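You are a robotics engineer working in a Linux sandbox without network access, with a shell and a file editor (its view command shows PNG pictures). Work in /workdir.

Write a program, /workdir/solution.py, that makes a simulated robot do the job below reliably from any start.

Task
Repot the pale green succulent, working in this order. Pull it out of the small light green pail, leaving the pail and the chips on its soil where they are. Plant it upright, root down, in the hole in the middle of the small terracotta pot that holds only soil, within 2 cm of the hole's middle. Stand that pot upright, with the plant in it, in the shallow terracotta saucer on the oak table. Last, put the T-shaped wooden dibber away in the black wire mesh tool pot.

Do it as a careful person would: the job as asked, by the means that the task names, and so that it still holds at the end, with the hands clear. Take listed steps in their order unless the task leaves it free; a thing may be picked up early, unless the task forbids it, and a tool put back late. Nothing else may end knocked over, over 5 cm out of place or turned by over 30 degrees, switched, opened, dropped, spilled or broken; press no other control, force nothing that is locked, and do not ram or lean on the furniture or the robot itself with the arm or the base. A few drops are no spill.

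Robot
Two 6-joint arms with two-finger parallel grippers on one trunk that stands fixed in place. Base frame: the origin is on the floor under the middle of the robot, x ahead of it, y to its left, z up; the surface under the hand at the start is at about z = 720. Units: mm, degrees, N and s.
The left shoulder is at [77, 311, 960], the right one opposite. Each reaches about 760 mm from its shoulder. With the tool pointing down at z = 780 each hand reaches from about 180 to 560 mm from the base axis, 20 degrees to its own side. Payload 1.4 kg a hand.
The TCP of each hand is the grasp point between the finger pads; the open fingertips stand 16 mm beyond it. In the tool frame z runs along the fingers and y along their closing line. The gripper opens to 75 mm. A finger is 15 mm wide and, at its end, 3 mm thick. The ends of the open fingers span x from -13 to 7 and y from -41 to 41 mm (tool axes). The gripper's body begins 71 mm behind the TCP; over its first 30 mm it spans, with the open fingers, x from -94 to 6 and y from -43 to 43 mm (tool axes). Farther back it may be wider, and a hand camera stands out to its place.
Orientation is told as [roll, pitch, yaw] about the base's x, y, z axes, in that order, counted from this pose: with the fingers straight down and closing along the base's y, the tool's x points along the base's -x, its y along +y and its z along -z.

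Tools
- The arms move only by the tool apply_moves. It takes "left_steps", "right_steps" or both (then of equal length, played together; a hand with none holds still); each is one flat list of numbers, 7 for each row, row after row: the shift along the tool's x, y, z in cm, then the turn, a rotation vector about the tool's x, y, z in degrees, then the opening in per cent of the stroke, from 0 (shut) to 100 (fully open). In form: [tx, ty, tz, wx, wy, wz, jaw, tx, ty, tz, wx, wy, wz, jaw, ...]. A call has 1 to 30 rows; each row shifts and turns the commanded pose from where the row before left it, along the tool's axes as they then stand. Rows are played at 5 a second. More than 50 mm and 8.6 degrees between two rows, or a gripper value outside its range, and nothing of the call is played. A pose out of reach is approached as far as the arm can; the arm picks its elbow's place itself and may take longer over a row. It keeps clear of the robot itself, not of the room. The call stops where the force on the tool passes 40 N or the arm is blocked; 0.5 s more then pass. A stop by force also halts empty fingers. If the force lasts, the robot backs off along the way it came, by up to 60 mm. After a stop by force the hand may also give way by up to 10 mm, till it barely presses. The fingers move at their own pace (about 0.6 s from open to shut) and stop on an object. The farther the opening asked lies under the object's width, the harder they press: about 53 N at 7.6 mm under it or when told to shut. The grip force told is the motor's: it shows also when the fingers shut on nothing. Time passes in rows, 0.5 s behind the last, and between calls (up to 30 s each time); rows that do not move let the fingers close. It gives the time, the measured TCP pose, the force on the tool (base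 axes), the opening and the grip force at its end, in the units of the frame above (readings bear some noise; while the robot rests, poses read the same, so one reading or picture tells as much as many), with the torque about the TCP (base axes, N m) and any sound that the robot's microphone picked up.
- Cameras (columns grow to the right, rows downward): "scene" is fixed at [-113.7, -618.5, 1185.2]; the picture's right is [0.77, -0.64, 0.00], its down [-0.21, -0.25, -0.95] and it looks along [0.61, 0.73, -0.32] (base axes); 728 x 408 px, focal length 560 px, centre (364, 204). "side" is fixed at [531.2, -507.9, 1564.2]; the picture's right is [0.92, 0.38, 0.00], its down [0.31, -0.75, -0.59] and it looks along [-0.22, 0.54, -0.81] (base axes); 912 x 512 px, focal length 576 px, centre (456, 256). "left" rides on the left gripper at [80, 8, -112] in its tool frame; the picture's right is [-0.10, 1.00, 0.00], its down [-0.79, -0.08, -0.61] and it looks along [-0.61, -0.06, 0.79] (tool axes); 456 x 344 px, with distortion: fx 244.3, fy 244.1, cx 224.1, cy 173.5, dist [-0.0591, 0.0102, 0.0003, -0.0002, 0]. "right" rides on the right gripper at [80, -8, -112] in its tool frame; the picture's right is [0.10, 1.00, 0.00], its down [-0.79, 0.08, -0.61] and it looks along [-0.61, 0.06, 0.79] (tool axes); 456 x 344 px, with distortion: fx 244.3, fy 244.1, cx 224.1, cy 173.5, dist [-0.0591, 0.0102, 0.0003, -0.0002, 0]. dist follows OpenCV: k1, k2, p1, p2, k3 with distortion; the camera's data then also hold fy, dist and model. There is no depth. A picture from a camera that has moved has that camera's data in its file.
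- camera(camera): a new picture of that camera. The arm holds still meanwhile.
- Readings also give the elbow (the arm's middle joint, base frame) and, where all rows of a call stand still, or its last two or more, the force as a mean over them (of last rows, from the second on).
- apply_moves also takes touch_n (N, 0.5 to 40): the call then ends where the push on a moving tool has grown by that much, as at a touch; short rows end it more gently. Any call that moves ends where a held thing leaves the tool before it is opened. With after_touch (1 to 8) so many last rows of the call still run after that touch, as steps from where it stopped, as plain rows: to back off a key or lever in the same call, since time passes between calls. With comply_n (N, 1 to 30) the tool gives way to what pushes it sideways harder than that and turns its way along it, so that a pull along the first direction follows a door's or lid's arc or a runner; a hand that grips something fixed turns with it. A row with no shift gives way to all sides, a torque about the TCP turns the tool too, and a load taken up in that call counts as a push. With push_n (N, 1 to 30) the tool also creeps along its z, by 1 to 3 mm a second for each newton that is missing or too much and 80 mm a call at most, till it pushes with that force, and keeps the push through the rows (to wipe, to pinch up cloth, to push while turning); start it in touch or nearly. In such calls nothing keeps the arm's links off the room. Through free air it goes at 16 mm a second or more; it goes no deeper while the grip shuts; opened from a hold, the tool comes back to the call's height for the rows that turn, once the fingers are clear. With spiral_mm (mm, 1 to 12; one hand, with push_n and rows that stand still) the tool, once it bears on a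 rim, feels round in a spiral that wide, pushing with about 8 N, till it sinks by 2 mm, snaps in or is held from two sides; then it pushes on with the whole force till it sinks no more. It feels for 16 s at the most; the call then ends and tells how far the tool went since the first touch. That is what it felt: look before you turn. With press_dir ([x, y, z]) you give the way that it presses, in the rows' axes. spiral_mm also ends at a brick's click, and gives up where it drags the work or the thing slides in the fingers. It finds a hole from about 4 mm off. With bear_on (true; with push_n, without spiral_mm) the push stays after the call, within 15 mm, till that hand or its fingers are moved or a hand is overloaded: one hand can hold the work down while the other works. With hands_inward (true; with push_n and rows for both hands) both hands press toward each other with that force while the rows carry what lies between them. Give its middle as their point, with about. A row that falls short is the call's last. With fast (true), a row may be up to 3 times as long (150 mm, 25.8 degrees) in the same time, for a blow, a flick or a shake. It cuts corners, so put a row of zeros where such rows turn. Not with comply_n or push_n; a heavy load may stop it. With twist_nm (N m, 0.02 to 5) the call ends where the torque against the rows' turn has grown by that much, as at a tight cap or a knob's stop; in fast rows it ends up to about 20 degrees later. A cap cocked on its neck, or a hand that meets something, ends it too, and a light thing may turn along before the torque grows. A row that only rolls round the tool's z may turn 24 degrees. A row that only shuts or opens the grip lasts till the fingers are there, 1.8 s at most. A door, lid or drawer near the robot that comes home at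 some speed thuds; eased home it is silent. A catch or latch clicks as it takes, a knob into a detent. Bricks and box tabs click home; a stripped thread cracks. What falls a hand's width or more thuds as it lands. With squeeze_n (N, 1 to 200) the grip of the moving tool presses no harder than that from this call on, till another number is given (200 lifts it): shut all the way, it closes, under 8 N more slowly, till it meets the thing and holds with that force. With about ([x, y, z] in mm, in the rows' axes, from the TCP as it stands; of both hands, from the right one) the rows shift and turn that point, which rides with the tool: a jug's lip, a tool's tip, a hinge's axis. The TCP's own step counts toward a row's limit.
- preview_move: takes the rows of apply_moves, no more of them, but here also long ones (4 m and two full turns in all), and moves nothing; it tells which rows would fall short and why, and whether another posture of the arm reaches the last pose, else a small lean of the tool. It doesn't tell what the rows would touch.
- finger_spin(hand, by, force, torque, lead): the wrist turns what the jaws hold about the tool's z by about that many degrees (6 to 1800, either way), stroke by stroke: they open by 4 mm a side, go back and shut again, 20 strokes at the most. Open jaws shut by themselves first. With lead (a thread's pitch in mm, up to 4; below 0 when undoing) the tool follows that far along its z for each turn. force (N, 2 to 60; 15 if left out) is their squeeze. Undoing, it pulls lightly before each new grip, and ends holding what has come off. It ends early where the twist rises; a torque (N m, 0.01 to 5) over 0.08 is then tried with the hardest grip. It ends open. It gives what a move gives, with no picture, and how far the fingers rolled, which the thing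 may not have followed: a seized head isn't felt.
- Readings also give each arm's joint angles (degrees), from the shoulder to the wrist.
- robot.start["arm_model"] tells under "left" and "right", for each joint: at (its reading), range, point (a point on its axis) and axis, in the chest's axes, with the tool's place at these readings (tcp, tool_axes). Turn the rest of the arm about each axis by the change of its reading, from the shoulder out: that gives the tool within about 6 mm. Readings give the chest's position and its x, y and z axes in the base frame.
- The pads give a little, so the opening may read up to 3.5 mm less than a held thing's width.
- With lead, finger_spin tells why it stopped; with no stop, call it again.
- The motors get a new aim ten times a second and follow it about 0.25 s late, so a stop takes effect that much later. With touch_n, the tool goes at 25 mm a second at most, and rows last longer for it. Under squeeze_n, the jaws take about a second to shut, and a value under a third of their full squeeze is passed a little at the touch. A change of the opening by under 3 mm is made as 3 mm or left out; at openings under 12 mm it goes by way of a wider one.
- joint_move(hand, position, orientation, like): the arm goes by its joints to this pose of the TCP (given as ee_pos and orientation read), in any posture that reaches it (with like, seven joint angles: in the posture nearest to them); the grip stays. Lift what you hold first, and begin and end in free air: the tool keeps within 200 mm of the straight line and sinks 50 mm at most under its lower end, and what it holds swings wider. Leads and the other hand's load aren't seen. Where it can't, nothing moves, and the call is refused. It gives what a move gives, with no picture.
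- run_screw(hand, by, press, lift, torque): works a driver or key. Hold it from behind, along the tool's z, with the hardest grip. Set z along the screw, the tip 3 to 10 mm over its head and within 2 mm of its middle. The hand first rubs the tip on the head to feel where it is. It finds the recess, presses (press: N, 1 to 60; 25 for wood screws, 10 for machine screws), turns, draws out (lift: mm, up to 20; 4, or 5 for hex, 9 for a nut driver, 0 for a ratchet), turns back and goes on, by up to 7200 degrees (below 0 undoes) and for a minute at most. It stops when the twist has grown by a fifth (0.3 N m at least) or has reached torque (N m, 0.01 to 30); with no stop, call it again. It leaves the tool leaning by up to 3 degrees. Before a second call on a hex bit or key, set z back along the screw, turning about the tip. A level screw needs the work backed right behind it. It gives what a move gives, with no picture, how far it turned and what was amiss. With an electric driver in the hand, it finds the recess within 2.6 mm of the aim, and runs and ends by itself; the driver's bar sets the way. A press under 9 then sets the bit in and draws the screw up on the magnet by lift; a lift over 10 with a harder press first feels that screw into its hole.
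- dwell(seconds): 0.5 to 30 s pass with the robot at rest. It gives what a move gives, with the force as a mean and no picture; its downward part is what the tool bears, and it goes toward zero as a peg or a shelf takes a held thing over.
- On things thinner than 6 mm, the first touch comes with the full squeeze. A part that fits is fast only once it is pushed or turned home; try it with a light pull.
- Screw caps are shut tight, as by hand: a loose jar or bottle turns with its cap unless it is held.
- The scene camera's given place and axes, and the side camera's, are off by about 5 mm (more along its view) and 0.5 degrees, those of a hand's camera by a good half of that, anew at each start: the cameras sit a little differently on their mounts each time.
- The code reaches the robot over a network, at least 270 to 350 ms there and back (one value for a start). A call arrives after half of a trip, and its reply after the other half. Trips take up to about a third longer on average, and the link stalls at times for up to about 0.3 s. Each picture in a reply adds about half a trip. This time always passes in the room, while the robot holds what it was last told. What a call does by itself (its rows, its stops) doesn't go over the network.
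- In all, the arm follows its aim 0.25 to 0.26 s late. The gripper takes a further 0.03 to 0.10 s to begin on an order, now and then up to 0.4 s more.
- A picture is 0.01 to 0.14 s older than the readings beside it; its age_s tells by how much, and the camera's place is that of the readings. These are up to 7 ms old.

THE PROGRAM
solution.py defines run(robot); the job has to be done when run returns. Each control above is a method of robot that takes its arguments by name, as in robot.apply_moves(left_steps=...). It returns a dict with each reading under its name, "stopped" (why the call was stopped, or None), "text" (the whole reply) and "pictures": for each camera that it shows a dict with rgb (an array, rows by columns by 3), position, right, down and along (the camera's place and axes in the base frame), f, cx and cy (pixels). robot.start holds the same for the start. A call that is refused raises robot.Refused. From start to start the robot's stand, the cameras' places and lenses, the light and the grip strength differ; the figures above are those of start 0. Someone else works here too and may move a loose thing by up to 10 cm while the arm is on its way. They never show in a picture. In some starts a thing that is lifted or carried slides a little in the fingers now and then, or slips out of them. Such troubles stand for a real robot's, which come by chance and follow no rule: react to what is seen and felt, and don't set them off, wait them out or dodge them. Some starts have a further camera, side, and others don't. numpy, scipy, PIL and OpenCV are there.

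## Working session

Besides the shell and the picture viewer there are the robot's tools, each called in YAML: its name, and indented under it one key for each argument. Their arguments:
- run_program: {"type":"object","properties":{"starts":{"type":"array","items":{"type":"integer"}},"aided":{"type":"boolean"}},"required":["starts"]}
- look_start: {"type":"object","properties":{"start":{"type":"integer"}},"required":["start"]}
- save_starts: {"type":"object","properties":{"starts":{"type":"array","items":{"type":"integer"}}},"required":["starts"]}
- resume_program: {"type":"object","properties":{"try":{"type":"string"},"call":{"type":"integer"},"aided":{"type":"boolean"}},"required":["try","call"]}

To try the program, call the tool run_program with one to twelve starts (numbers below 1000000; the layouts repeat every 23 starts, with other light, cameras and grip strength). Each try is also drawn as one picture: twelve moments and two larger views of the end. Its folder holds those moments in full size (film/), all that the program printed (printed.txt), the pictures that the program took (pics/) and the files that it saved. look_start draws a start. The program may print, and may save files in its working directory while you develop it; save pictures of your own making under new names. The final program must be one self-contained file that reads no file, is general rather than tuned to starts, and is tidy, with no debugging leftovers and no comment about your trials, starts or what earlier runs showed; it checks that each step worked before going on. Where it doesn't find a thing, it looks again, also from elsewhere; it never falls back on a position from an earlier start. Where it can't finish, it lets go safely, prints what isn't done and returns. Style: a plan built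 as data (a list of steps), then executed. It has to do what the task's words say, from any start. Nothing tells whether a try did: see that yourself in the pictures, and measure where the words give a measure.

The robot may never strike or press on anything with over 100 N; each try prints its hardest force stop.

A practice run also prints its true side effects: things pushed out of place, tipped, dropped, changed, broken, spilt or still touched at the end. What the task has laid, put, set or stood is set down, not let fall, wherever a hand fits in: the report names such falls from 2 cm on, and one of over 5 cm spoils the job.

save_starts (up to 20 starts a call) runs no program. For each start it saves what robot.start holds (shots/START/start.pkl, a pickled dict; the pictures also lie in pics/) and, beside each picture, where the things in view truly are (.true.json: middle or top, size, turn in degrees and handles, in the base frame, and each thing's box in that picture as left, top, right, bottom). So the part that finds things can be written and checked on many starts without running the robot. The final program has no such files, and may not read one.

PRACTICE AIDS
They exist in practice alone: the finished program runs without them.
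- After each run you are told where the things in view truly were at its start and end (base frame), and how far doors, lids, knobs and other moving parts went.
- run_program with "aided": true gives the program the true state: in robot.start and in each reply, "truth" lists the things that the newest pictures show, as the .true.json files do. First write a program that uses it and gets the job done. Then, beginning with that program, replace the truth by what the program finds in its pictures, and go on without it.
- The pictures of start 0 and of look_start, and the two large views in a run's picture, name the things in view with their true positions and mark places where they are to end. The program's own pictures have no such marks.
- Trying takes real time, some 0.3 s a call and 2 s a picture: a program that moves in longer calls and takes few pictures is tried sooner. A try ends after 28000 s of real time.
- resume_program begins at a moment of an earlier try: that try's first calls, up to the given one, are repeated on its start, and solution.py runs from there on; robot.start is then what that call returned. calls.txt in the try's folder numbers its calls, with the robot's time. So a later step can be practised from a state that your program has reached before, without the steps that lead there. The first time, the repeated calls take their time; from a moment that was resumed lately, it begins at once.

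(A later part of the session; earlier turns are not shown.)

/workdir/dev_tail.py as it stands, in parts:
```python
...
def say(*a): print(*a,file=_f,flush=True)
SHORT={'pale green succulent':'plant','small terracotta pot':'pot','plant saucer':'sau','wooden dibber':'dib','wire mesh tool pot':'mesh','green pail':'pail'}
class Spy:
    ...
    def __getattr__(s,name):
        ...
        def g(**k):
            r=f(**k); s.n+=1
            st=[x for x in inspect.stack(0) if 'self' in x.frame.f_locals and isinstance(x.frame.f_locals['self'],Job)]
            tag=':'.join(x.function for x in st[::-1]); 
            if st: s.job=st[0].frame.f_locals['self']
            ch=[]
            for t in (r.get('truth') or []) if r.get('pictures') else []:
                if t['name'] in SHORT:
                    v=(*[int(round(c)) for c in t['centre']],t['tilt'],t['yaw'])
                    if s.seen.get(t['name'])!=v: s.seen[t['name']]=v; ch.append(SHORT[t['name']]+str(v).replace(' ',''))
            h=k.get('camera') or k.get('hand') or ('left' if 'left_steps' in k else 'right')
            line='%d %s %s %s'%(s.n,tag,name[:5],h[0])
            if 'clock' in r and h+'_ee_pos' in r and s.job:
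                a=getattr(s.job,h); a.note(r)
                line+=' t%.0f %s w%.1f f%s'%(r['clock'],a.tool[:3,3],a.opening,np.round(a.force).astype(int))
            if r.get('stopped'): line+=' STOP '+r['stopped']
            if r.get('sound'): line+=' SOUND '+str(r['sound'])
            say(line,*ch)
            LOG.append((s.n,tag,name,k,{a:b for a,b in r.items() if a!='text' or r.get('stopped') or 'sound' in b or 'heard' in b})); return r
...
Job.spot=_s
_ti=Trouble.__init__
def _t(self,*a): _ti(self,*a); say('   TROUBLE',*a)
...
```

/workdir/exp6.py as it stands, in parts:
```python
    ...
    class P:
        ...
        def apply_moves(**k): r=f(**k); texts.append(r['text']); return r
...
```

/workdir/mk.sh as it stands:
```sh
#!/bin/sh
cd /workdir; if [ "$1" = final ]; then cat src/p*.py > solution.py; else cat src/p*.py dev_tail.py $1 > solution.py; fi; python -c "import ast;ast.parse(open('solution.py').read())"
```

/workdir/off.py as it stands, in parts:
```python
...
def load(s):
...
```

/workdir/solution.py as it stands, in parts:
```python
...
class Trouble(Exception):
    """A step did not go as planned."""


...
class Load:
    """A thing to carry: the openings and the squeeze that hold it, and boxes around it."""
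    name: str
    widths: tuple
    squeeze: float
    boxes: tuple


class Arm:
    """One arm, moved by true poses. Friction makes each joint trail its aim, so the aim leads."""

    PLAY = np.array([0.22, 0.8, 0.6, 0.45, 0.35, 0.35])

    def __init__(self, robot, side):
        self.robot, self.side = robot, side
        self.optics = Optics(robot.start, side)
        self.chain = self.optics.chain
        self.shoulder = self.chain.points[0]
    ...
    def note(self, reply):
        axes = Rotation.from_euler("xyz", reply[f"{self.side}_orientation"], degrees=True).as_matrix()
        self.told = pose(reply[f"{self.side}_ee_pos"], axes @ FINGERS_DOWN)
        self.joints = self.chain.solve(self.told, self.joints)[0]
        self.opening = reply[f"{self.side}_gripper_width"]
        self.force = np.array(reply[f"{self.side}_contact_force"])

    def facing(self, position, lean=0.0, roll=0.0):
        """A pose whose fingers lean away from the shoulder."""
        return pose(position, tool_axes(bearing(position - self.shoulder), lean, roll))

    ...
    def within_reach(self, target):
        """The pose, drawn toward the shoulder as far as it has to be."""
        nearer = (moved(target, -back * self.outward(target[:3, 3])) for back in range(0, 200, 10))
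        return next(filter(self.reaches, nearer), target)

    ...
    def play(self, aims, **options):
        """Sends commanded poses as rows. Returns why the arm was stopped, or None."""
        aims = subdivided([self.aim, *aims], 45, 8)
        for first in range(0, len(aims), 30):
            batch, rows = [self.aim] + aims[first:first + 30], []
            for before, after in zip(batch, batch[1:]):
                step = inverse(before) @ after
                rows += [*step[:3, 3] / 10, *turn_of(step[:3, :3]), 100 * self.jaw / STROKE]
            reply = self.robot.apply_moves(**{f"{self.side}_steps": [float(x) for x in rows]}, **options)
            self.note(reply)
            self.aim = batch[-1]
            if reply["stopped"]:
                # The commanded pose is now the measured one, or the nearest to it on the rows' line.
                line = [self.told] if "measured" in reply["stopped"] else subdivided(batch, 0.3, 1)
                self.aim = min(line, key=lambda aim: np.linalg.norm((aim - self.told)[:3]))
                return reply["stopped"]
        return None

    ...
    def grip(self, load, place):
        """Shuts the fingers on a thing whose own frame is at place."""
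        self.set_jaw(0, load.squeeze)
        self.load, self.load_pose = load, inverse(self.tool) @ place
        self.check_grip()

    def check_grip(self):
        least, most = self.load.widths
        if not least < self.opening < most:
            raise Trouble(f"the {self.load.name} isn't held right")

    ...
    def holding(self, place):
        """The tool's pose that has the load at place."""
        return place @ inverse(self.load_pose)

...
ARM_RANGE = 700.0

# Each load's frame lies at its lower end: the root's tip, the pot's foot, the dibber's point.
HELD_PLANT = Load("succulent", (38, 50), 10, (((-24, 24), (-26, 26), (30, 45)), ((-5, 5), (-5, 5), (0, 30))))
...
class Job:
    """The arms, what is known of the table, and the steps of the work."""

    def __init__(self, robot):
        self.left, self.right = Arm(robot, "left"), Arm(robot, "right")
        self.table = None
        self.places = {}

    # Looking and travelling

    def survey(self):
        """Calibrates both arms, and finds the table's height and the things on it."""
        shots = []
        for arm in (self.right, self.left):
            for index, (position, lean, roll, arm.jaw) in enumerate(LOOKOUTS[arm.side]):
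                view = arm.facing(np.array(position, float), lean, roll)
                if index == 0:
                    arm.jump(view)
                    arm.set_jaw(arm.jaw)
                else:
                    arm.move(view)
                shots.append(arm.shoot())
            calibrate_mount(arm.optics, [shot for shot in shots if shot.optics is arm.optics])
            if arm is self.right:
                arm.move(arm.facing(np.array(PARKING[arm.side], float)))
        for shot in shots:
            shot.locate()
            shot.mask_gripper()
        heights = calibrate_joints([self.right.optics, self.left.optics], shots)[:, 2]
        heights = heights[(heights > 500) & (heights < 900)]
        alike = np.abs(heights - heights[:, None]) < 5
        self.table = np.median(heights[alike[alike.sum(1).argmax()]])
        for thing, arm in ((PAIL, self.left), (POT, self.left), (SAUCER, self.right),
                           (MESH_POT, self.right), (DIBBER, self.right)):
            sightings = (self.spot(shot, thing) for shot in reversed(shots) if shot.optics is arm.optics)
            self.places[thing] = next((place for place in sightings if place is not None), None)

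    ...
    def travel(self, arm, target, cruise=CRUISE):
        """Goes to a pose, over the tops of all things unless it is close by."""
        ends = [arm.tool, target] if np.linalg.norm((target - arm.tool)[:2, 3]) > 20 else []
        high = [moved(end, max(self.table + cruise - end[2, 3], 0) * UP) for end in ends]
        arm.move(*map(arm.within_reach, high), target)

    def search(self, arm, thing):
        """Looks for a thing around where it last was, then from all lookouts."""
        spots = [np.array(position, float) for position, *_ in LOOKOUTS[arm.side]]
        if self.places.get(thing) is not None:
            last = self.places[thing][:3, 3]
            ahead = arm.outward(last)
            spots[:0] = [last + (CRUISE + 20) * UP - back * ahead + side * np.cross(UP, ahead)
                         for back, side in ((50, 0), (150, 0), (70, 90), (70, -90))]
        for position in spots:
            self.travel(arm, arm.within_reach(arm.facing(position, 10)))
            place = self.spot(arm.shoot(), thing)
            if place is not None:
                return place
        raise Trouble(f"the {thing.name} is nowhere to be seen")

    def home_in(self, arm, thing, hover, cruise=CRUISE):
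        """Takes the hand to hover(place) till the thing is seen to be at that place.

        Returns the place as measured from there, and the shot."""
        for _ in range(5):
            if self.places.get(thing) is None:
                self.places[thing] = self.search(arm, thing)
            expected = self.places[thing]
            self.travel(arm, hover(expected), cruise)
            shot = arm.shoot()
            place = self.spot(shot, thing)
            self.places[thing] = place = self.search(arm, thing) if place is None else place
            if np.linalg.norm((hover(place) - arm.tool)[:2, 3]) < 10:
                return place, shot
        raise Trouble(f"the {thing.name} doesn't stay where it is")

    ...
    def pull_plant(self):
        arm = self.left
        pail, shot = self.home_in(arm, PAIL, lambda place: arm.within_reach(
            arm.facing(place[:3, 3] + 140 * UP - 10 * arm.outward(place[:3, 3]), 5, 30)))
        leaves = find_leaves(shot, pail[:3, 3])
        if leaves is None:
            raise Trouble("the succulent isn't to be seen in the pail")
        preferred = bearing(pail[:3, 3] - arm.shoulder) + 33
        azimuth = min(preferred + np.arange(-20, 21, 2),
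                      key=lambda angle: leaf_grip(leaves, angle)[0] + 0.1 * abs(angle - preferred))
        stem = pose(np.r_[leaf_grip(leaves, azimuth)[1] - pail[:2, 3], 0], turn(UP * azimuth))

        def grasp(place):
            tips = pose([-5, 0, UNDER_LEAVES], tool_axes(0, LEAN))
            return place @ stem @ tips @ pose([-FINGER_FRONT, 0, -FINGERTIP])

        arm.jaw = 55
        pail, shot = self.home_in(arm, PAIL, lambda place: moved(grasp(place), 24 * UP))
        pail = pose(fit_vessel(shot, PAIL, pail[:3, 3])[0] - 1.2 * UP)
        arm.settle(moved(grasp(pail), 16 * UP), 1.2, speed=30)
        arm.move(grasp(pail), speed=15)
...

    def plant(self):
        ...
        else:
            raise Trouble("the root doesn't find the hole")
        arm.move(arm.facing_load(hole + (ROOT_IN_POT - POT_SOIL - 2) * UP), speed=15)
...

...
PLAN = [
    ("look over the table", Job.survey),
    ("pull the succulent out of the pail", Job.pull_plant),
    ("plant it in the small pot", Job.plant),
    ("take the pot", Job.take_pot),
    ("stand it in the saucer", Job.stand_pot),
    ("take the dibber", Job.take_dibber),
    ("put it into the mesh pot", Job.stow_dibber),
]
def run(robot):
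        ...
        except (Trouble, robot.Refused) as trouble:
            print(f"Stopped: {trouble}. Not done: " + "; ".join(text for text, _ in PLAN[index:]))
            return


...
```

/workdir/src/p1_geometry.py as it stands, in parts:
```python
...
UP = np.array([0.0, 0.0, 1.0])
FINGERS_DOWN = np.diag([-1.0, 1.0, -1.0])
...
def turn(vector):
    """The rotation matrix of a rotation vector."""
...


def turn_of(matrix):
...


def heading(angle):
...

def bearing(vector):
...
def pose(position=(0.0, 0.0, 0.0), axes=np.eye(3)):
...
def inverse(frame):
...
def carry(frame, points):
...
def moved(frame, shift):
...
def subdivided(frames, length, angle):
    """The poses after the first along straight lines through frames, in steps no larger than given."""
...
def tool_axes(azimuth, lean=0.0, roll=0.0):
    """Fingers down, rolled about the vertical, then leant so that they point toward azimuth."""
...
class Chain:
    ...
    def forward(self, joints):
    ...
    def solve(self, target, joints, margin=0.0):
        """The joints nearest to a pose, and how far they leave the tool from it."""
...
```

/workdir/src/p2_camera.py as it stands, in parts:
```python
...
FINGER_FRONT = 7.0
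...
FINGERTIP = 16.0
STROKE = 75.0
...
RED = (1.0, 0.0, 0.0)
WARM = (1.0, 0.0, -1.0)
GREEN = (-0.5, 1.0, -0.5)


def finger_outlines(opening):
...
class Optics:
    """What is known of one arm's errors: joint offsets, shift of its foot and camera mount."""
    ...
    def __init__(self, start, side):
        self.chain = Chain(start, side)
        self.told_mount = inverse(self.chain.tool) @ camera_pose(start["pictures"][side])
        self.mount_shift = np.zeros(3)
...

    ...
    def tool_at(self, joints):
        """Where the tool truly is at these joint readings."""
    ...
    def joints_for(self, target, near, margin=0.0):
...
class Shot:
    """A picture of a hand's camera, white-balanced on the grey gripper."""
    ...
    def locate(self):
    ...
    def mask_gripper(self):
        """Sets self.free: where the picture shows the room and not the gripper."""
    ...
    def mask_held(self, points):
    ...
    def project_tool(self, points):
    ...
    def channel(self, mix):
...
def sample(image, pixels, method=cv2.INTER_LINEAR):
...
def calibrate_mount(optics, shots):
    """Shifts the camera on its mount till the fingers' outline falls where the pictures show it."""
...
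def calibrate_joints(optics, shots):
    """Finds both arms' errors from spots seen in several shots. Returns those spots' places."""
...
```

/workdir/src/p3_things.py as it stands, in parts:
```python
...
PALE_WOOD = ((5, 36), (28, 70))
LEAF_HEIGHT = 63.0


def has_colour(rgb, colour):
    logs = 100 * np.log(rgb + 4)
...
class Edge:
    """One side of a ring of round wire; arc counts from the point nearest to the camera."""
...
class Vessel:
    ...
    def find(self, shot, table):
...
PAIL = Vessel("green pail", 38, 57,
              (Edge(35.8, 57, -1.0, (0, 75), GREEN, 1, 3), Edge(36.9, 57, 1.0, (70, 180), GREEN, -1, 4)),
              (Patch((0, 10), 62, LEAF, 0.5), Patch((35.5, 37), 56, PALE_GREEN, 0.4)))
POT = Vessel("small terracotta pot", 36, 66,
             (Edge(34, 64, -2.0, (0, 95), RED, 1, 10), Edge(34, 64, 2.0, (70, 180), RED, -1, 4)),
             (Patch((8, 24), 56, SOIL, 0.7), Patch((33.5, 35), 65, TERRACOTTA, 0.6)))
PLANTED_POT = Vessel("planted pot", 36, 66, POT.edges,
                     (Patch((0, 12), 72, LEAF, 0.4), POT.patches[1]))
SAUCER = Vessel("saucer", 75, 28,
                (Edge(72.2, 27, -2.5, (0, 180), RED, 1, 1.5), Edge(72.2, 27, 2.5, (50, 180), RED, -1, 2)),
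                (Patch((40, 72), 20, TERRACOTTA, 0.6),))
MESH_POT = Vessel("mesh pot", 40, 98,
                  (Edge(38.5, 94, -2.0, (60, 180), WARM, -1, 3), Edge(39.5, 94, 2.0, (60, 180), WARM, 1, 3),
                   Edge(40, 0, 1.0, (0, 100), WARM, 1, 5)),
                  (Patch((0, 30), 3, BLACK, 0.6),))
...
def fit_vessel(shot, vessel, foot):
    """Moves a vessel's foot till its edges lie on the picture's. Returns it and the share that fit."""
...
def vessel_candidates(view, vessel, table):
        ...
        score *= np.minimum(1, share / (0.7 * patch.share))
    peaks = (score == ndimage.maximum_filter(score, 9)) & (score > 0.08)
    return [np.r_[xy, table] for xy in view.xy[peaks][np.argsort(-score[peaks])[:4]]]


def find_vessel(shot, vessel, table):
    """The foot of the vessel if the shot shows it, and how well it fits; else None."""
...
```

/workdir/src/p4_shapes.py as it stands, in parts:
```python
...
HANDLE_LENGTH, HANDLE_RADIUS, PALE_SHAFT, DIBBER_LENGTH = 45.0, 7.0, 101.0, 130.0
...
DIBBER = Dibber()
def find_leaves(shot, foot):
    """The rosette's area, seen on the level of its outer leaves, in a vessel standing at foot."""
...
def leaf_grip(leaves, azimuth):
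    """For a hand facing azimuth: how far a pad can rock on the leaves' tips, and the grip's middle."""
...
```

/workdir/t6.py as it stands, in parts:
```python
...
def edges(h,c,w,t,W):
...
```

```bash
cd /workdir; cat > src/p5_arm.py <<'E'
# ------------------------------------------------------------------------------ moving an arm


class Trouble(Exception):
    """A step did not go as planned."""


@dataclass(frozen=True)
class Load:
    """A thing to carry: the openings and the squeeze that hold it, and boxes around it."""
    name: str
    widths: tuple
    squeeze: float
    boxes: tuple


class Arm:
    """One arm, moved by true poses. Friction makes each joint trail its aim, so the aim leads."""

    PLAY = np.array([0.22, 0.7, 0.6, 0.45, 0.3, 0.35])
    ROWS_A_SECOND = 5
    JOINT_SPEED = 25.0

    def __init__(self, robot, side):
        self.robot, self.side = robot, side
        self.optics = Optics(robot.start, side)
        self.chain = self.optics.chain
        self.shoulder = self.chain.points[0]
        self.joints = self.chain.home
        self.leads = np.array([-self.PLAY, self.PLAY])
        self.jaw = STROKE
        self.aim = self.load = self.load_pose = None
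        self.note(robot.start)

    @property
    def tool(self):
        return self.optics.tool_at(self.joints)

    def note(self, reply):
        axes = Rotation.from_euler("xyz", reply[f"{self.side}_orientation"], degrees=True).as_matrix()
        self.joints = self.chain.solve(pose(reply[f"{self.side}_ee_pos"], axes @ FINGERS_DOWN), self.joints)[0]
        self.opening = reply[f"{self.side}_gripper_width"]

    # Poses

    def outward(self, position):
        return heading(bearing(position - self.shoulder))

    def facing(self, position, lean=0.0, roll=0.0):
        """A pose whose fingers lean away from the shoulder."""
        return pose(position, tool_axes(bearing(position - self.shoulder), lean, roll))

    def upright(self, position):
        """An upright frame whose x points away from the shoulder."""
        return pose(position, turn(UP * bearing(position - self.shoulder)))

    def holding(self, place):
        """The tool's pose that has the load at place."""
        return place @ inverse(self.load_pose)

    def reaches(self, target):
        near = np.array([bearing(target[:3, 3] - self.shoulder), 35, 90, 55, 90, 0])
        return self.optics.joints_for(target, near, margin=3)[1] < 0.1

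    def within_reach(self, target):
        """The pose, drawn toward the shoulder as far as it has to be."""
        nearer = (moved(target, -back * self.outward(target[:3, 3])) for back in range(0, 200, 10))
        return next(filter(self.reaches, nearer), target)

    # Moves

    def anchor(self):
        """Commands the pose that the arm is in, so that the commanded pose is known."""
        self.aim = self.chain.forward(self.joints)
        angles = Rotation.from_matrix(self.aim[:3, :3] @ FINGERS_DOWN).as_euler("xyz", degrees=True)
        self.note(self.robot.joint_move(hand=self.side, position=self.aim[:3, 3].tolist(),
                                        orientation=angles.tolist()))

    def play(self, aims, **options):
        """Sends commanded poses as rows."""
        aims = subdivided([self.aim, *aims], 45, 8)
        for first in range(0, len(aims), 30):
            batch, rows = [self.aim] + aims[first:first + 30], []
            for before, after in zip(batch, batch[1:]):
                step = inverse(before) @ after
                rows += [*step[:3, 3] / 10, *turn_of(step[:3, :3]), 100 * self.jaw / STROKE]
            reply = self.robot.apply_moves(**{f"{self.side}_steps": [float(x) for x in rows]}, **options)
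            self.note(reply)
            self.aim = batch[-1]
            if reply["stopped"] or "out of reach" in reply["text"]:
                self.anchor()
                raise Trouble(f"the {self.side} arm was {reply['stopped'] or 'short of its aim'}")

    def path(self, targets, speed):
        """The joints at each row, along straight lines through the targets, easing in and out."""
        frames = [self.tool] + subdivided([self.tool, *targets], 8, 2)
        joints, seconds = [self.joints], [0.0]
        for before, after in zip(frames, frames[1:]):
            solved, miss = self.optics.joints_for(after, joints[-1])
            if miss > 3:
                raise Trouble(f"the {self.side} arm can't reach {after[:3, 3].round()}")
            seconds.append(seconds[-1] + max(np.linalg.norm((after - before)[:3, 3]) / speed,
                                             np.abs(solved - joints[-1]).max() / self.JOINT_SPEED))
            joints.append(solved)
        shares = np.linspace(0, 1, 3 + int(self.ROWS_A_SECOND * seconds[-1]))[1:]
        times = seconds[-1] * (shares - 0.1 * np.sin(2 * np.pi * shares))
        return np.array([np.interp(times, seconds, column) for column in np.transpose(joints)]).T

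    def lead(self):
        return self.chain.solve(self.aim, self.joints)[0] - self.joints

    def move(self, *targets, speed=120):
        """Moves through the targets, and learns from where the joints come to rest."""
        lead, last = self.lead(), self.joints
        rising, travel, aims = np.zeros(6, int), np.zeros(6), []
        for joints in self.path(targets, speed):
            moving = np.abs(joints - last) > 0.06
            now_rising = np.where(moving, joints > last, rising)
            travel = travel * (now_rising == rising) + moving * np.abs(joints - last)
            rising, last = now_rising, np.where(moving, joints, last)
            lead = np.where(moving, self.leads[rising, range(6)], lead)
            aims.append(self.chain.forward(joints + lead))
        self.play(aims + aims[-1:])
        self.leads[rising, range(6)] += 0.3 * np.clip(self.lead() - lead, -0.5, 0.5) * (travel > 1)

    def shift(self, shift, speed):
        self.move(moved(self.tool, shift), speed=speed)

    def nudge(self, shift):
        """Shifts the commanded pose, leaving the leads as they are."""
        self.play([moved(self.aim, shift / 2), moved(self.aim, shift)])

    def glide(self, target, way, steps=4):
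        """Comes to a pose along a way, in short steps that each make up for the error so far."""
        self.move(moved(target, -way), speed=25)
        for left in np.linspace(1, 0, steps + 1)[1:] ** 1.3:
            self.nudge((target - self.tool)[:3, 3] - left * way)

    def lower(self, most):
        """Goes on downward till something bears the hand or its load. Returns whether something did."""
        start = self.tool[2, 3]
        for depth in np.arange(4, most + 4, 4):
            self.nudge(-4 * UP)
            if self.tool[2, 3] > start - depth + 5:
                return True
        return False

    def relax(self):
        """Takes the leads back, so that the arm neither presses nor creeps on."""
        lead, rest = self.lead(), self.leads.mean(0)
        self.play([self.chain.forward(self.joints + lead + share * (rest - lead)) for share in (0.4, 0.8, 1)])

    # The hand

    def set_jaw(self, opening, squeeze=200):
        self.jaw = float(np.clip(opening, 0, STROKE))
        self.play([self.aim] * (5 if self.jaw == 0 else 2), squeeze_n=squeeze)

    def grip(self, load, place):
        """Shuts the fingers on a thing whose own frame is at place."""
        self.relax()
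        self.set_jaw(0, load.squeeze)
        self.load, self.load_pose = load, inverse(self.tool) @ place
        self.check_grip()

    def check_grip(self):
        least, most = self.load.widths
        if not least < self.opening < most:
            raise Trouble(f"the {self.load.name} isn't held right")

    def release(self, opening):
        self.relax()
        self.set_jaw(opening)
        self.load = None

    def shoot(self):
        """A picture from the hand's camera, taken once the arm is at rest."""
        for _ in range(3):
            picture = self.robot.camera(camera=self.side)["pictures"][self.side]
            shot = Shot(picture, self.optics, self.joints, self.opening)
            if np.linalg.norm((shot.tool - self.tool)[:3, 3]) < 2:
                break
            self.play([self.aim])
        for box in self.load.boxes if self.load else ():
            shot.mask_held(carry(self.load_pose, list(itertools.product(*box))))
        return shot


E
python - <<'E'
p='/workdir/src/p3_things.py'; s=open(p).read()
s=s.replace('''PLANTED_POT = Vessel("planted pot", 36, 66, POT.edges,
''','''PLANTED_POT = Vessel("planted pot", 36, 66, (POT.edges[0], Edge(34, 64, 2.0, (70, 130), RED, -1, 4)),
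''')
s=s.replace("    peaks = (score == ndimage.maximum_filter(score, 9)) & (score > 0.08)\n","    score *= np.linalg.norm(view.xy, axis=-1) < ARM_RANGE\n    peaks = (score == ndimage.maximum_filter(score, 9)) & (score > 0.08)\n")
s=s.replace("LEAF_HEIGHT = 63.0\n","\nLEAF_HEIGHT = 63.0\nARM_RANGE = 700.0\n")
open(p,'w').write(s)
p='/workdir/src/p2_camera.py'; s=open(p).read()
s=s.replace("GREEN = (-0.5, 1.0, -0.5)\n","GREEN = (-0.5, 1.0, -0.5)\nYELLOW = (0.5, 0.5, -1.0)\n")
s=s.rstrip('\n')+'''


def table_height(spots):
    """The height of the level on which the spots cover the widest area."""
    spots = spots[spots[:, 2] > 400]
    levels = np.abs(spots[:, 2] - spots[:, 2, None]) < 6
    widest = max(levels, key=lambda level: len(np.unique(spots[level, :2] // 30, axis=0)))
    return np.median(spots[np.abs(spots[:, 2] - np.median(spots[widest, 2])) < 6, 2])


'''
open(p,'w').write(s)
open('/workdir/src/p4_shapes.py','a').write('''def sight_root(shots, load_pose):
    """How far the held root's tip lies from load_pose on its level; None unless it is plain to see.

    The root is what shows yellow in all shots, while the dark soil passes behind it."""
    steps = np.arange(-16, 16.1, 0.5)
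    ahead, across = np.meshgrid(steps, steps, indexing="ij")
    points = carry(load_pose, np.dstack([ahead, across, 0 * ahead]))
    image = np.min([sample(shot.channel(YELLOW), shot.project_tool(points)) for shot in shots], axis=0)
    window = np.s_[18:43, 18:47]
    tip = np.clip(3.5 - np.hypot(np.minimum(ahead[window], 0), across[window]), -1, 1)
    likeness = cv2.matchTemplate(image, np.float32(tip), cv2.TM_CCOEFF_NORMED)
    best = np.unravel_index(likeness.argmax(), likeness.shape)
    return np.array([ahead[window][0, 0], across[window][0, 0], 0]) * -1 + [*steps[list(best)], 0] if likeness.max() > 0.7 else None


''')
p='/workdir/src/p4_shapes.py'; s=open(p).read()
s=s.replace('''    return np.array([ahead[window][0, 0], across[window][0, 0], 0]) * -1 + [*steps[list(best)], 0] if likeness.max() > 0.7 else None
''','''    offset = np.array([ahead[best] - ahead[window][0, 0], across[best] - across[window][0, 0], 0])
    return offset if likeness.max() > 0.7 else None
''')
open(p,'w').write(s)
E
cat > src/p6_job.py <<'E'
# ------------------------------------------------------------------------------ the job

# Places to look from: position of the tool, lean, roll and opening.
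LOOKOUTS = {
    "right": [((330, -200, 1000), 10, 0, 0), ((330, -60, 1000), 15, 0, 0), ((400, -200, 980), 0, 0, 0),
              ((400, -100, 960), 0, -40, 75), ((400, -130, 960), 20, 40, 75), ((390, -150, 940), -10, -60, 75)],
    "left": [((330, 330, 1000), 10, 0, 0), ((340, 150, 1000), 10, 0, 0), ((340, 0, 1000), 10, 0, 0),
             ((380, 0, 930), 0, 30, 75), ((360, 40, 940), 15, -10, 75), ((420, 170, 950), 10, -45, 75)]}
PARKING = {"right": (280, -330, 1000), "left": (280, 330, 1000)}

# Heights over the table.
CRUISE = 190.0
ROOT_IN_PAIL, ROOT_IN_POT, POT_SOIL, SAUCER_FLOOR = 28.0, 35.0, 56.0, 8.0
UNDER_LEAVES = 57.5

LEAN = 15.0

# Each load's frame lies at its lower end: the root's tip, the pot's foot, the dibber's point.
HELD_PLANT = Load("succulent", (38, 50), 10, (((-24, 24), (-26, 26), (30, 45)), ((-5, 5), (-5, 5), (0, 30))))
HELD_POT = Load("pot", (64, 74), 200, (((-30, 30), (-34, 34), (0, 70)),))
HELD_DIBBER = Load("dibber", (5, 14), 200, (((-DIBBER_LENGTH, 0), (-8, 8), (-6, 6)),))


class Job:
    """The arms, what is known of the table, and the steps of the work."""

    def __init__(self, robot):
        self.left, self.right = Arm(robot, "left"), Arm(robot, "right")
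        self.table = None
        self.places = {}

    # Looking and travelling

    def survey(self):
        """Calibrates both arms, and finds the table's height and the things on it."""
        shots = []
        for arm in (self.right, self.left):
            arm.anchor()
            for position, lean, roll, arm.jaw in LOOKOUTS[arm.side]:
                arm.move(arm.facing(np.array(position, float), lean, roll))
                shots.append(arm.shoot())
            calibrate_mount(arm.optics, [shot for shot in shots if shot.optics is arm.optics])
            if arm is self.right:
                arm.move(arm.facing(np.array(PARKING[arm.side], float)))
        for shot in shots:
            shot.locate()
            shot.mask_gripper()
        self.table = table_height(calibrate_joints([self.right.optics, self.left.optics], shots))
        for thing, arm in ((PAIL, self.left), (POT, self.left), (SAUCER, self.right),
                           (MESH_POT, self.right), (DIBBER, self.right)):
            sightings = (self.spot(shot, thing) for shot in reversed(shots) if shot.optics is arm.optics)
            self.places[thing] = next((place for place in sightings if place is not None), None)

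    def spot(self, shot, thing):
        return thing.find(shot, self.table)

    def travel(self, arm, target, cruise=CRUISE):
        """Goes to a pose, over the tops of all things unless it is close by."""
        ends = [arm.tool, target] if np.linalg.norm((target - arm.tool)[:2, 3]) > 20 else []
        high = [moved(end, max(self.table + cruise - end[2, 3], 0) * UP) for end in ends]
        arm.move(*map(arm.within_reach, high), target, speed=120 if ends else 50)

    def search(self, arm, thing):
        """Looks for a thing around where it last was, then from all lookouts."""
        spots = [np.array(position, float) for position, *_ in LOOKOUTS[arm.side]]
        if self.places.get(thing) is not None:
            last = self.places[thing][:3, 3]
            spots[:0] = carry(arm.upright(last), [(-back, side, CRUISE + 20)
                                                  for back, side in ((50, 0), (70, 80), (70, -80), (150, 0))])
        for position in spots:
            self.travel(arm, arm.within_reach(arm.facing(position, 10)))
            place = self.spot(arm.shoot(), thing)
            if place is not None:
                return place
        raise Trouble(f"the {thing.name} is nowhere to be seen")

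    def home_in(self, arm, thing, hover, cruise=CRUISE):
        """Takes the hand to hover(place) till the thing is seen to be at that place.

        Returns the place as measured from there, and the shot."""
        for _ in range(6):
            if self.places.get(thing) is None:
                self.places[thing] = self.search(arm, thing)
            self.travel(arm, hover(self.places[thing]), cruise)
            shot = arm.shoot()
            place = self.spot(shot, thing)
            if place is None:
                self.places[thing] = self.search(arm, thing)
                continue
            self.places[thing] = place
            if np.linalg.norm((hover(place) - arm.tool)[:2, 3]) < 10:
                return place, shot
        raise Trouble(f"the {thing.name} can't be made out from close by")

    def park(self, arm):
        self.travel(arm, arm.facing(np.array(PARKING[arm.side], float)))

    # The succulent

    def pull_plant(self):
        arm = self.left
        pail, shot = self.home_in(arm, PAIL, lambda place: arm.within_reach(
            arm.facing(place[:3, 3] + 140 * UP - 10 * arm.outward(place[:3, 3]), 7, 30)))
        leaves = find_leaves(shot, pail[:3, 3])
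        if leaves is None:
            raise Trouble("the succulent isn't to be seen in the pail")
        preferred = bearing(pail[:3, 3] - arm.shoulder) + 33
        azimuth = min(preferred + np.arange(-20, 21, 2),
                      key=lambda angle: leaf_grip(leaves, angle)[0] + 0.1 * abs(angle - preferred))
        stem = pose(np.r_[leaf_grip(leaves, azimuth)[1] - pail[:2, 3], 0], turn(UP * azimuth))

        def grasp(place):
            tips = pose([-5, 0, UNDER_LEAVES], tool_axes(0, LEAN))
            return place @ stem @ tips @ pose([-FINGER_FRONT, 0, -FINGERTIP])

        arm.jaw = 55
        pail, shot = self.home_in(arm, PAIL, lambda place: moved(grasp(place), 28 * UP))
        pail = pose(fit_vessel(shot, PAIL, pail[:3, 3])[0] - 1.2 * UP)
        arm.glide(grasp(pail), -18 * UP, steps=5)
        arm.grip(HELD_PLANT, moved(pail @ stem, ROOT_IN_PAIL * UP))
        arm.shift(40 * UP, speed=20)
        arm.check_grip()
        arm.shoot()

    def plant(self):
        arm = self.left

        def root_over(place, height):
            return arm.holding(arm.upright(place[:3, 3] + height * UP))

        for aside in [np.zeros(3)] * 2 + [3 * heading(angle) for angle in range(0, 360, 60)]:
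            shots = []
            for height in (POT_SOIL + 28, POT_SOIL + 16):
                pot, shot = self.home_in(arm, POT, lambda place: root_over(place, height))
                shots.append(shot)
                arm.check_grip()
            offset = sight_root(shots, arm.load_pose)
            if offset is not None:
                arm.load_pose = arm.load_pose @ pose(offset)
            arm.glide(root_over(moved(pot, aside), POT_SOIL + 1), -9 * UP, steps=3)
            arm.lower(36)
            arm.check_grip()
            height = (arm.tool @ arm.load_pose)[2, 3] - self.table
            if height < (POT_SOIL + ROOT_IN_POT) / 2:
                break
            arm.load_pose = arm.load_pose @ pose((POT_SOIL - height) * UP)
            arm.shift(12 * UP, speed=25)
        else:
            raise Trouble("the root doesn't find the hole")
        arm.release(arm.opening + 7)
        arm.shift(14 * UP, speed=15)
        arm.set_jaw(60)
        arm.shift(40 * UP, speed=60)
        self.places[PLANTED_POT] = pot
        self.spot(arm.shoot(), PLANTED_POT)
        self.park(arm)

    # The pot

    def take_pot(self):
        arm = self.right

        def grasp(place, back=0.0, up=0.0):
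            return arm.upright(place[:3, 3]) @ pose([-3 - back, 0, 60 + up], tool_axes(0, LEAN))

        arm.jaw = STROKE
        self.home_in(arm, PLANTED_POT, lambda place: grasp(place, 34, 45))
        pot, _ = self.home_in(arm, PLANTED_POT, lambda place: grasp(place, 34))
        arm.glide(grasp(pot), 26 * arm.outward(pot[:3, 3]), steps=5)
        self.spot(arm.shoot(), PLANTED_POT)
        arm.grip(HELD_POT, arm.upright(pot[:3, 3]))
        arm.shift((SAUCER.height + 22) * UP, speed=50)
        arm.check_grip()
        arm.shoot()

    def stand_pot(self):
        arm = self.right

        def foot_over(place, height):
            return arm.holding(arm.upright(place[:3, 3] + height * UP))

        saucer, _ = self.home_in(arm, SAUCER, lambda place: foot_over(place, SAUCER.height + 18), cruise=0)
        arm.check_grip()
        arm.move(foot_over(saucer, SAUCER_FLOOR + 8), speed=30)
        if not arm.lower(24):
            raise Trouble("the saucer doesn't bear the pot")
        arm.shoot()
        arm.release(STROKE)
        arm.shift(12 * UP - 32 * arm.outward(saucer[:3, 3]), speed=30)
        arm.shift(50 * UP, speed=80)
        self.spot(arm.shoot(), PLANTED_POT)

    # The dibber

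    def take_dibber(self):
        arm = self.right

        def grasp(place):
            return place @ pose([30, 0, -HANDLE_RADIUS], tool_axes(180, -20)) @ pose([4, 0, -FINGERTIP])

        arm.jaw = 26
        dibber, _ = self.home_in(arm, DIBBER, lambda place: moved(grasp(place), 50 * UP))
        arm.glide(moved(grasp(dibber), 4 * UP), -12 * UP, steps=2)
        arm.lower(12)
        arm.shoot()
        arm.grip(HELD_DIBBER, dibber @ pose([DIBBER_LENGTH, 0, -1]))
        arm.shift(40 * UP, speed=60)
        arm.check_grip()
        arm.shoot()

    def stow_dibber(self):
        arm = self.right

        def tip_at(place, height):
            return arm.holding(arm.upright(place[:3, 3]) @ pose([-18, 0, height], turn(UP * 180) @ turn([0, 68, 0])))

        mesh, _ = self.home_in(arm, MESH_POT, lambda place: arm.within_reach(
            arm.facing(place[:3, 3] + 180 * UP - 35 * arm.outward(place[:3, 3]), 10)))
        arm.check_grip()
        arm.move(moved(arm.tool, 30 * UP), tip_at(mesh, MESH_POT.height + 25))
        arm.shoot()
        arm.move(tip_at(mesh, 50), speed=60)
        arm.shoot()
        arm.move(tip_at(mesh, 6), speed=40)
        arm.shoot()
        arm.release(26)
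        arm.move(arm.tool @ pose([0, 0, -50]), speed=80)
        arm.shoot()
        self.travel(arm, arm.within_reach(arm.facing(mesh[:3, 3] + 200 * UP - 35 * arm.outward(mesh[:3, 3]), 10)))
        self.spot(arm.shoot(), MESH_POT)
        self.park(arm)


PLAN = [
    ("look over the table", Job.survey),
    ("pull the succulent out of the pail", Job.pull_plant),
    ("plant it in the small pot", Job.plant),
    ("take the pot", Job.take_pot),
    ("stand it in the saucer", Job.stand_pot),
    ("take the dibber", Job.take_dibber),
    ("put it into the mesh pot", Job.stow_dibber),
]


def run(robot):
    job = Job(robot)
    for index, (_, step) in enumerate(PLAN):
        try:
            step(job)
        except (Trouble, robot.Refused) as trouble:
            print(f"Stopped: {trouble}. Not done: " + "; ".join(text for text, _ in PLAN[index:]))
            return
E
python - <<'E'
s=open('/workdir/dev_tail.py').read()
s=s.replace("a.opening,np.round(a.force).astype(int))","a.opening,np.round(r[h+'_contact_force']).astype(int))")
s=s.replace("_ti=Trouble","""_sr=sight_root
def sight_root(shots,lp):
    o=_sr(shots,lp); say('   root',o); return o
_ti=Trouble""")
s=s.replace("st=[x for x in inspect.stack(0) if 'self' in x.frame.f_locals and isinstance(x.frame.f_locals['self'],Job)]","al=[x for x in inspect.stack(0) if isinstance(x.frame.f_locals.get('self'),(Job,Arm))]; st=[x for x in al if isinstance(x.frame.f_locals['self'],Job)]")
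s=s.replace("tag=':'.join(x.function for x in st[::-1]); ","tag=':'.join(x.function for x in al[::-1][:len(st)+1])")
open('/workdir/dev_tail.py','w').write(s)
E
./mk.sh; cat > t20.py <<'E'
from off import *
ALL=pickle.load(open('tmp/cal.pkl','rb'))
print([(round(table_height(P),1),round(np.median(P[np.abs(P[:,2]-720)<6,2]),1)) for O,S,P in ALL.values()])
for r in ('013_start1','013_start0','013_start3'):
    O,S,t=pickle.load(open('tmp/%s.pkl'%r,'rb')); P=calibrate_joints(list(O.values()),list(S.values())[:12]); t0=time.time(); print(t,table_height(P),time.time()-t0)
for n in (101,103,110): print(find_vessel(S[n],PLANTED_POT,t))
E
python t20.py | sed 's/np.float64//g'
```

```text
[((719.9), (720.4)), ((723.2), (720.0)), ((723.1), (722.0)), ((721.7), (720.6)), ((723.0), (721.0)), ((723.5), (721.6)), ((721.6), (721.0)), ((721.2), (720.0))]
720.2593855606569 719.4970660469637 0.05054187774658203
721.0762436164473 721.9119284272153 0.06765007972717285
721.3253607822198 723.1163075100549 0.051874399185180664
(array([395.0,   2.3, 721.3]), (0.9193548387096774))
(array([395.6,   3.2, 721.3]), (0.7096774193548387))
(array([397.0,   4.3, 721.3]), (0.7631578947368421))
```

```bash
cd /workdir && wc -l src/*.py && cat mk.sh && cat dev_tail.py
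```

```text
  118 src/p1_geometry.py
  253 src/p2_camera.py
  186 src/p3_things.py
   76 src/p4_shapes.py
  188 src/p5_arm.py
  252 src/p6_job.py
 1073 total
#!/bin/sh
cd /workdir; if [ "$1" = final ]; then cat src/p*.py > solution.py; else cat src/p*.py dev_tail.py $1 > solution.py; fi; python -c "import ast;ast.parse(open('solution.py').read())"


# ---- dev logging (not part of the final program)
import pickle, traceback, inspect
np.set_printoptions(precision=1,suppress=True,linewidth=200)
LOG=[]; _f=open('dev.txt','w')
def say(*a): print(*a,file=_f,flush=True)
SHORT={'pale green succulent':'plant','small terracotta pot':'pot','plant saucer':'sau','wooden dibber':'dib','wire mesh tool pot':'mesh','green pail':'pail'}
class Spy:
    def __init__(s,r): s.r=r; s.start=r.start; s.Refused=r.Refused; s.n=0; s.seen={}; s.job=None
    def __getattr__(s,name):
        f=getattr(s.r,name)
        def g(**k):
            r=f(**k); s.n+=1
            al=[x for x in inspect.stack(0) if isinstance(x.frame.f_locals.get('self'),(Job,Arm))]; st=[x for x in al if isinstance(x.frame.f_locals['self'],Job)]
            tag=':'.join(x.function for x in al[::-1][:len(st)+1])
            if st: s.job=st[0].frame.f_locals['self']
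            ch=[]
            for t in (r.get('truth') or []) if r.get('pictures') else []:
                if t['name'] in SHORT:
                    v=(*[int(round(c)) for c in t['centre']],t['tilt'],t['yaw'])
                    if s.seen.get(t['name'])!=v: s.seen[t['name']]=v; ch.append(SHORT[t['name']]+str(v).replace(' ',''))
            h=k.get('camera') or k.get('hand') or ('left' if 'left_steps' in k else 'right')
            line='%d %s %s %s'%(s.n,tag,name[:5],h[0])
            if 'clock' in r and h+'_ee_pos' in r and s.job:
                a=getattr(s.job,h); a.note(r)
                line+=' t%.0f %s w%.1f f%s'%(r['clock'],a.tool[:3,3],a.opening,np.round(r[h+'_contact_force']).astype(int))
            if r.get('stopped'): line+=' STOP '+r['stopped']
            if r.get('sound'): line+=' SOUND '+str(r['sound'])
            say(line,*ch)
            LOG.append((s.n,tag,name,k,{a:b for a,b in r.items() if a!='text' or r.get('stopped') or 'sound' in b or 'heard' in b})); return r
        return g
_spot=Job.spot
def _s(self,shot,thing):
    p=_spot(self,shot,thing); say('   spot',thing.name,None if p is None else p[:3,3]); return p
Job.spot=_s
_sr=sight_root
def sight_root(shots,lp):
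    o=_sr(shots,lp); say('   root',o); return o
_ti=Trouble.__init__
def _t(self,*a): _ti(self,*a); say('   TROUBLE',*a)
Trouble.__init__=_t
_run=run
def run(robot):
    robot=Spy(robot)
    try: _run(robot)
    finally: pickle.dump((LOG,robot.start),open('log.pkl','wb'))
```

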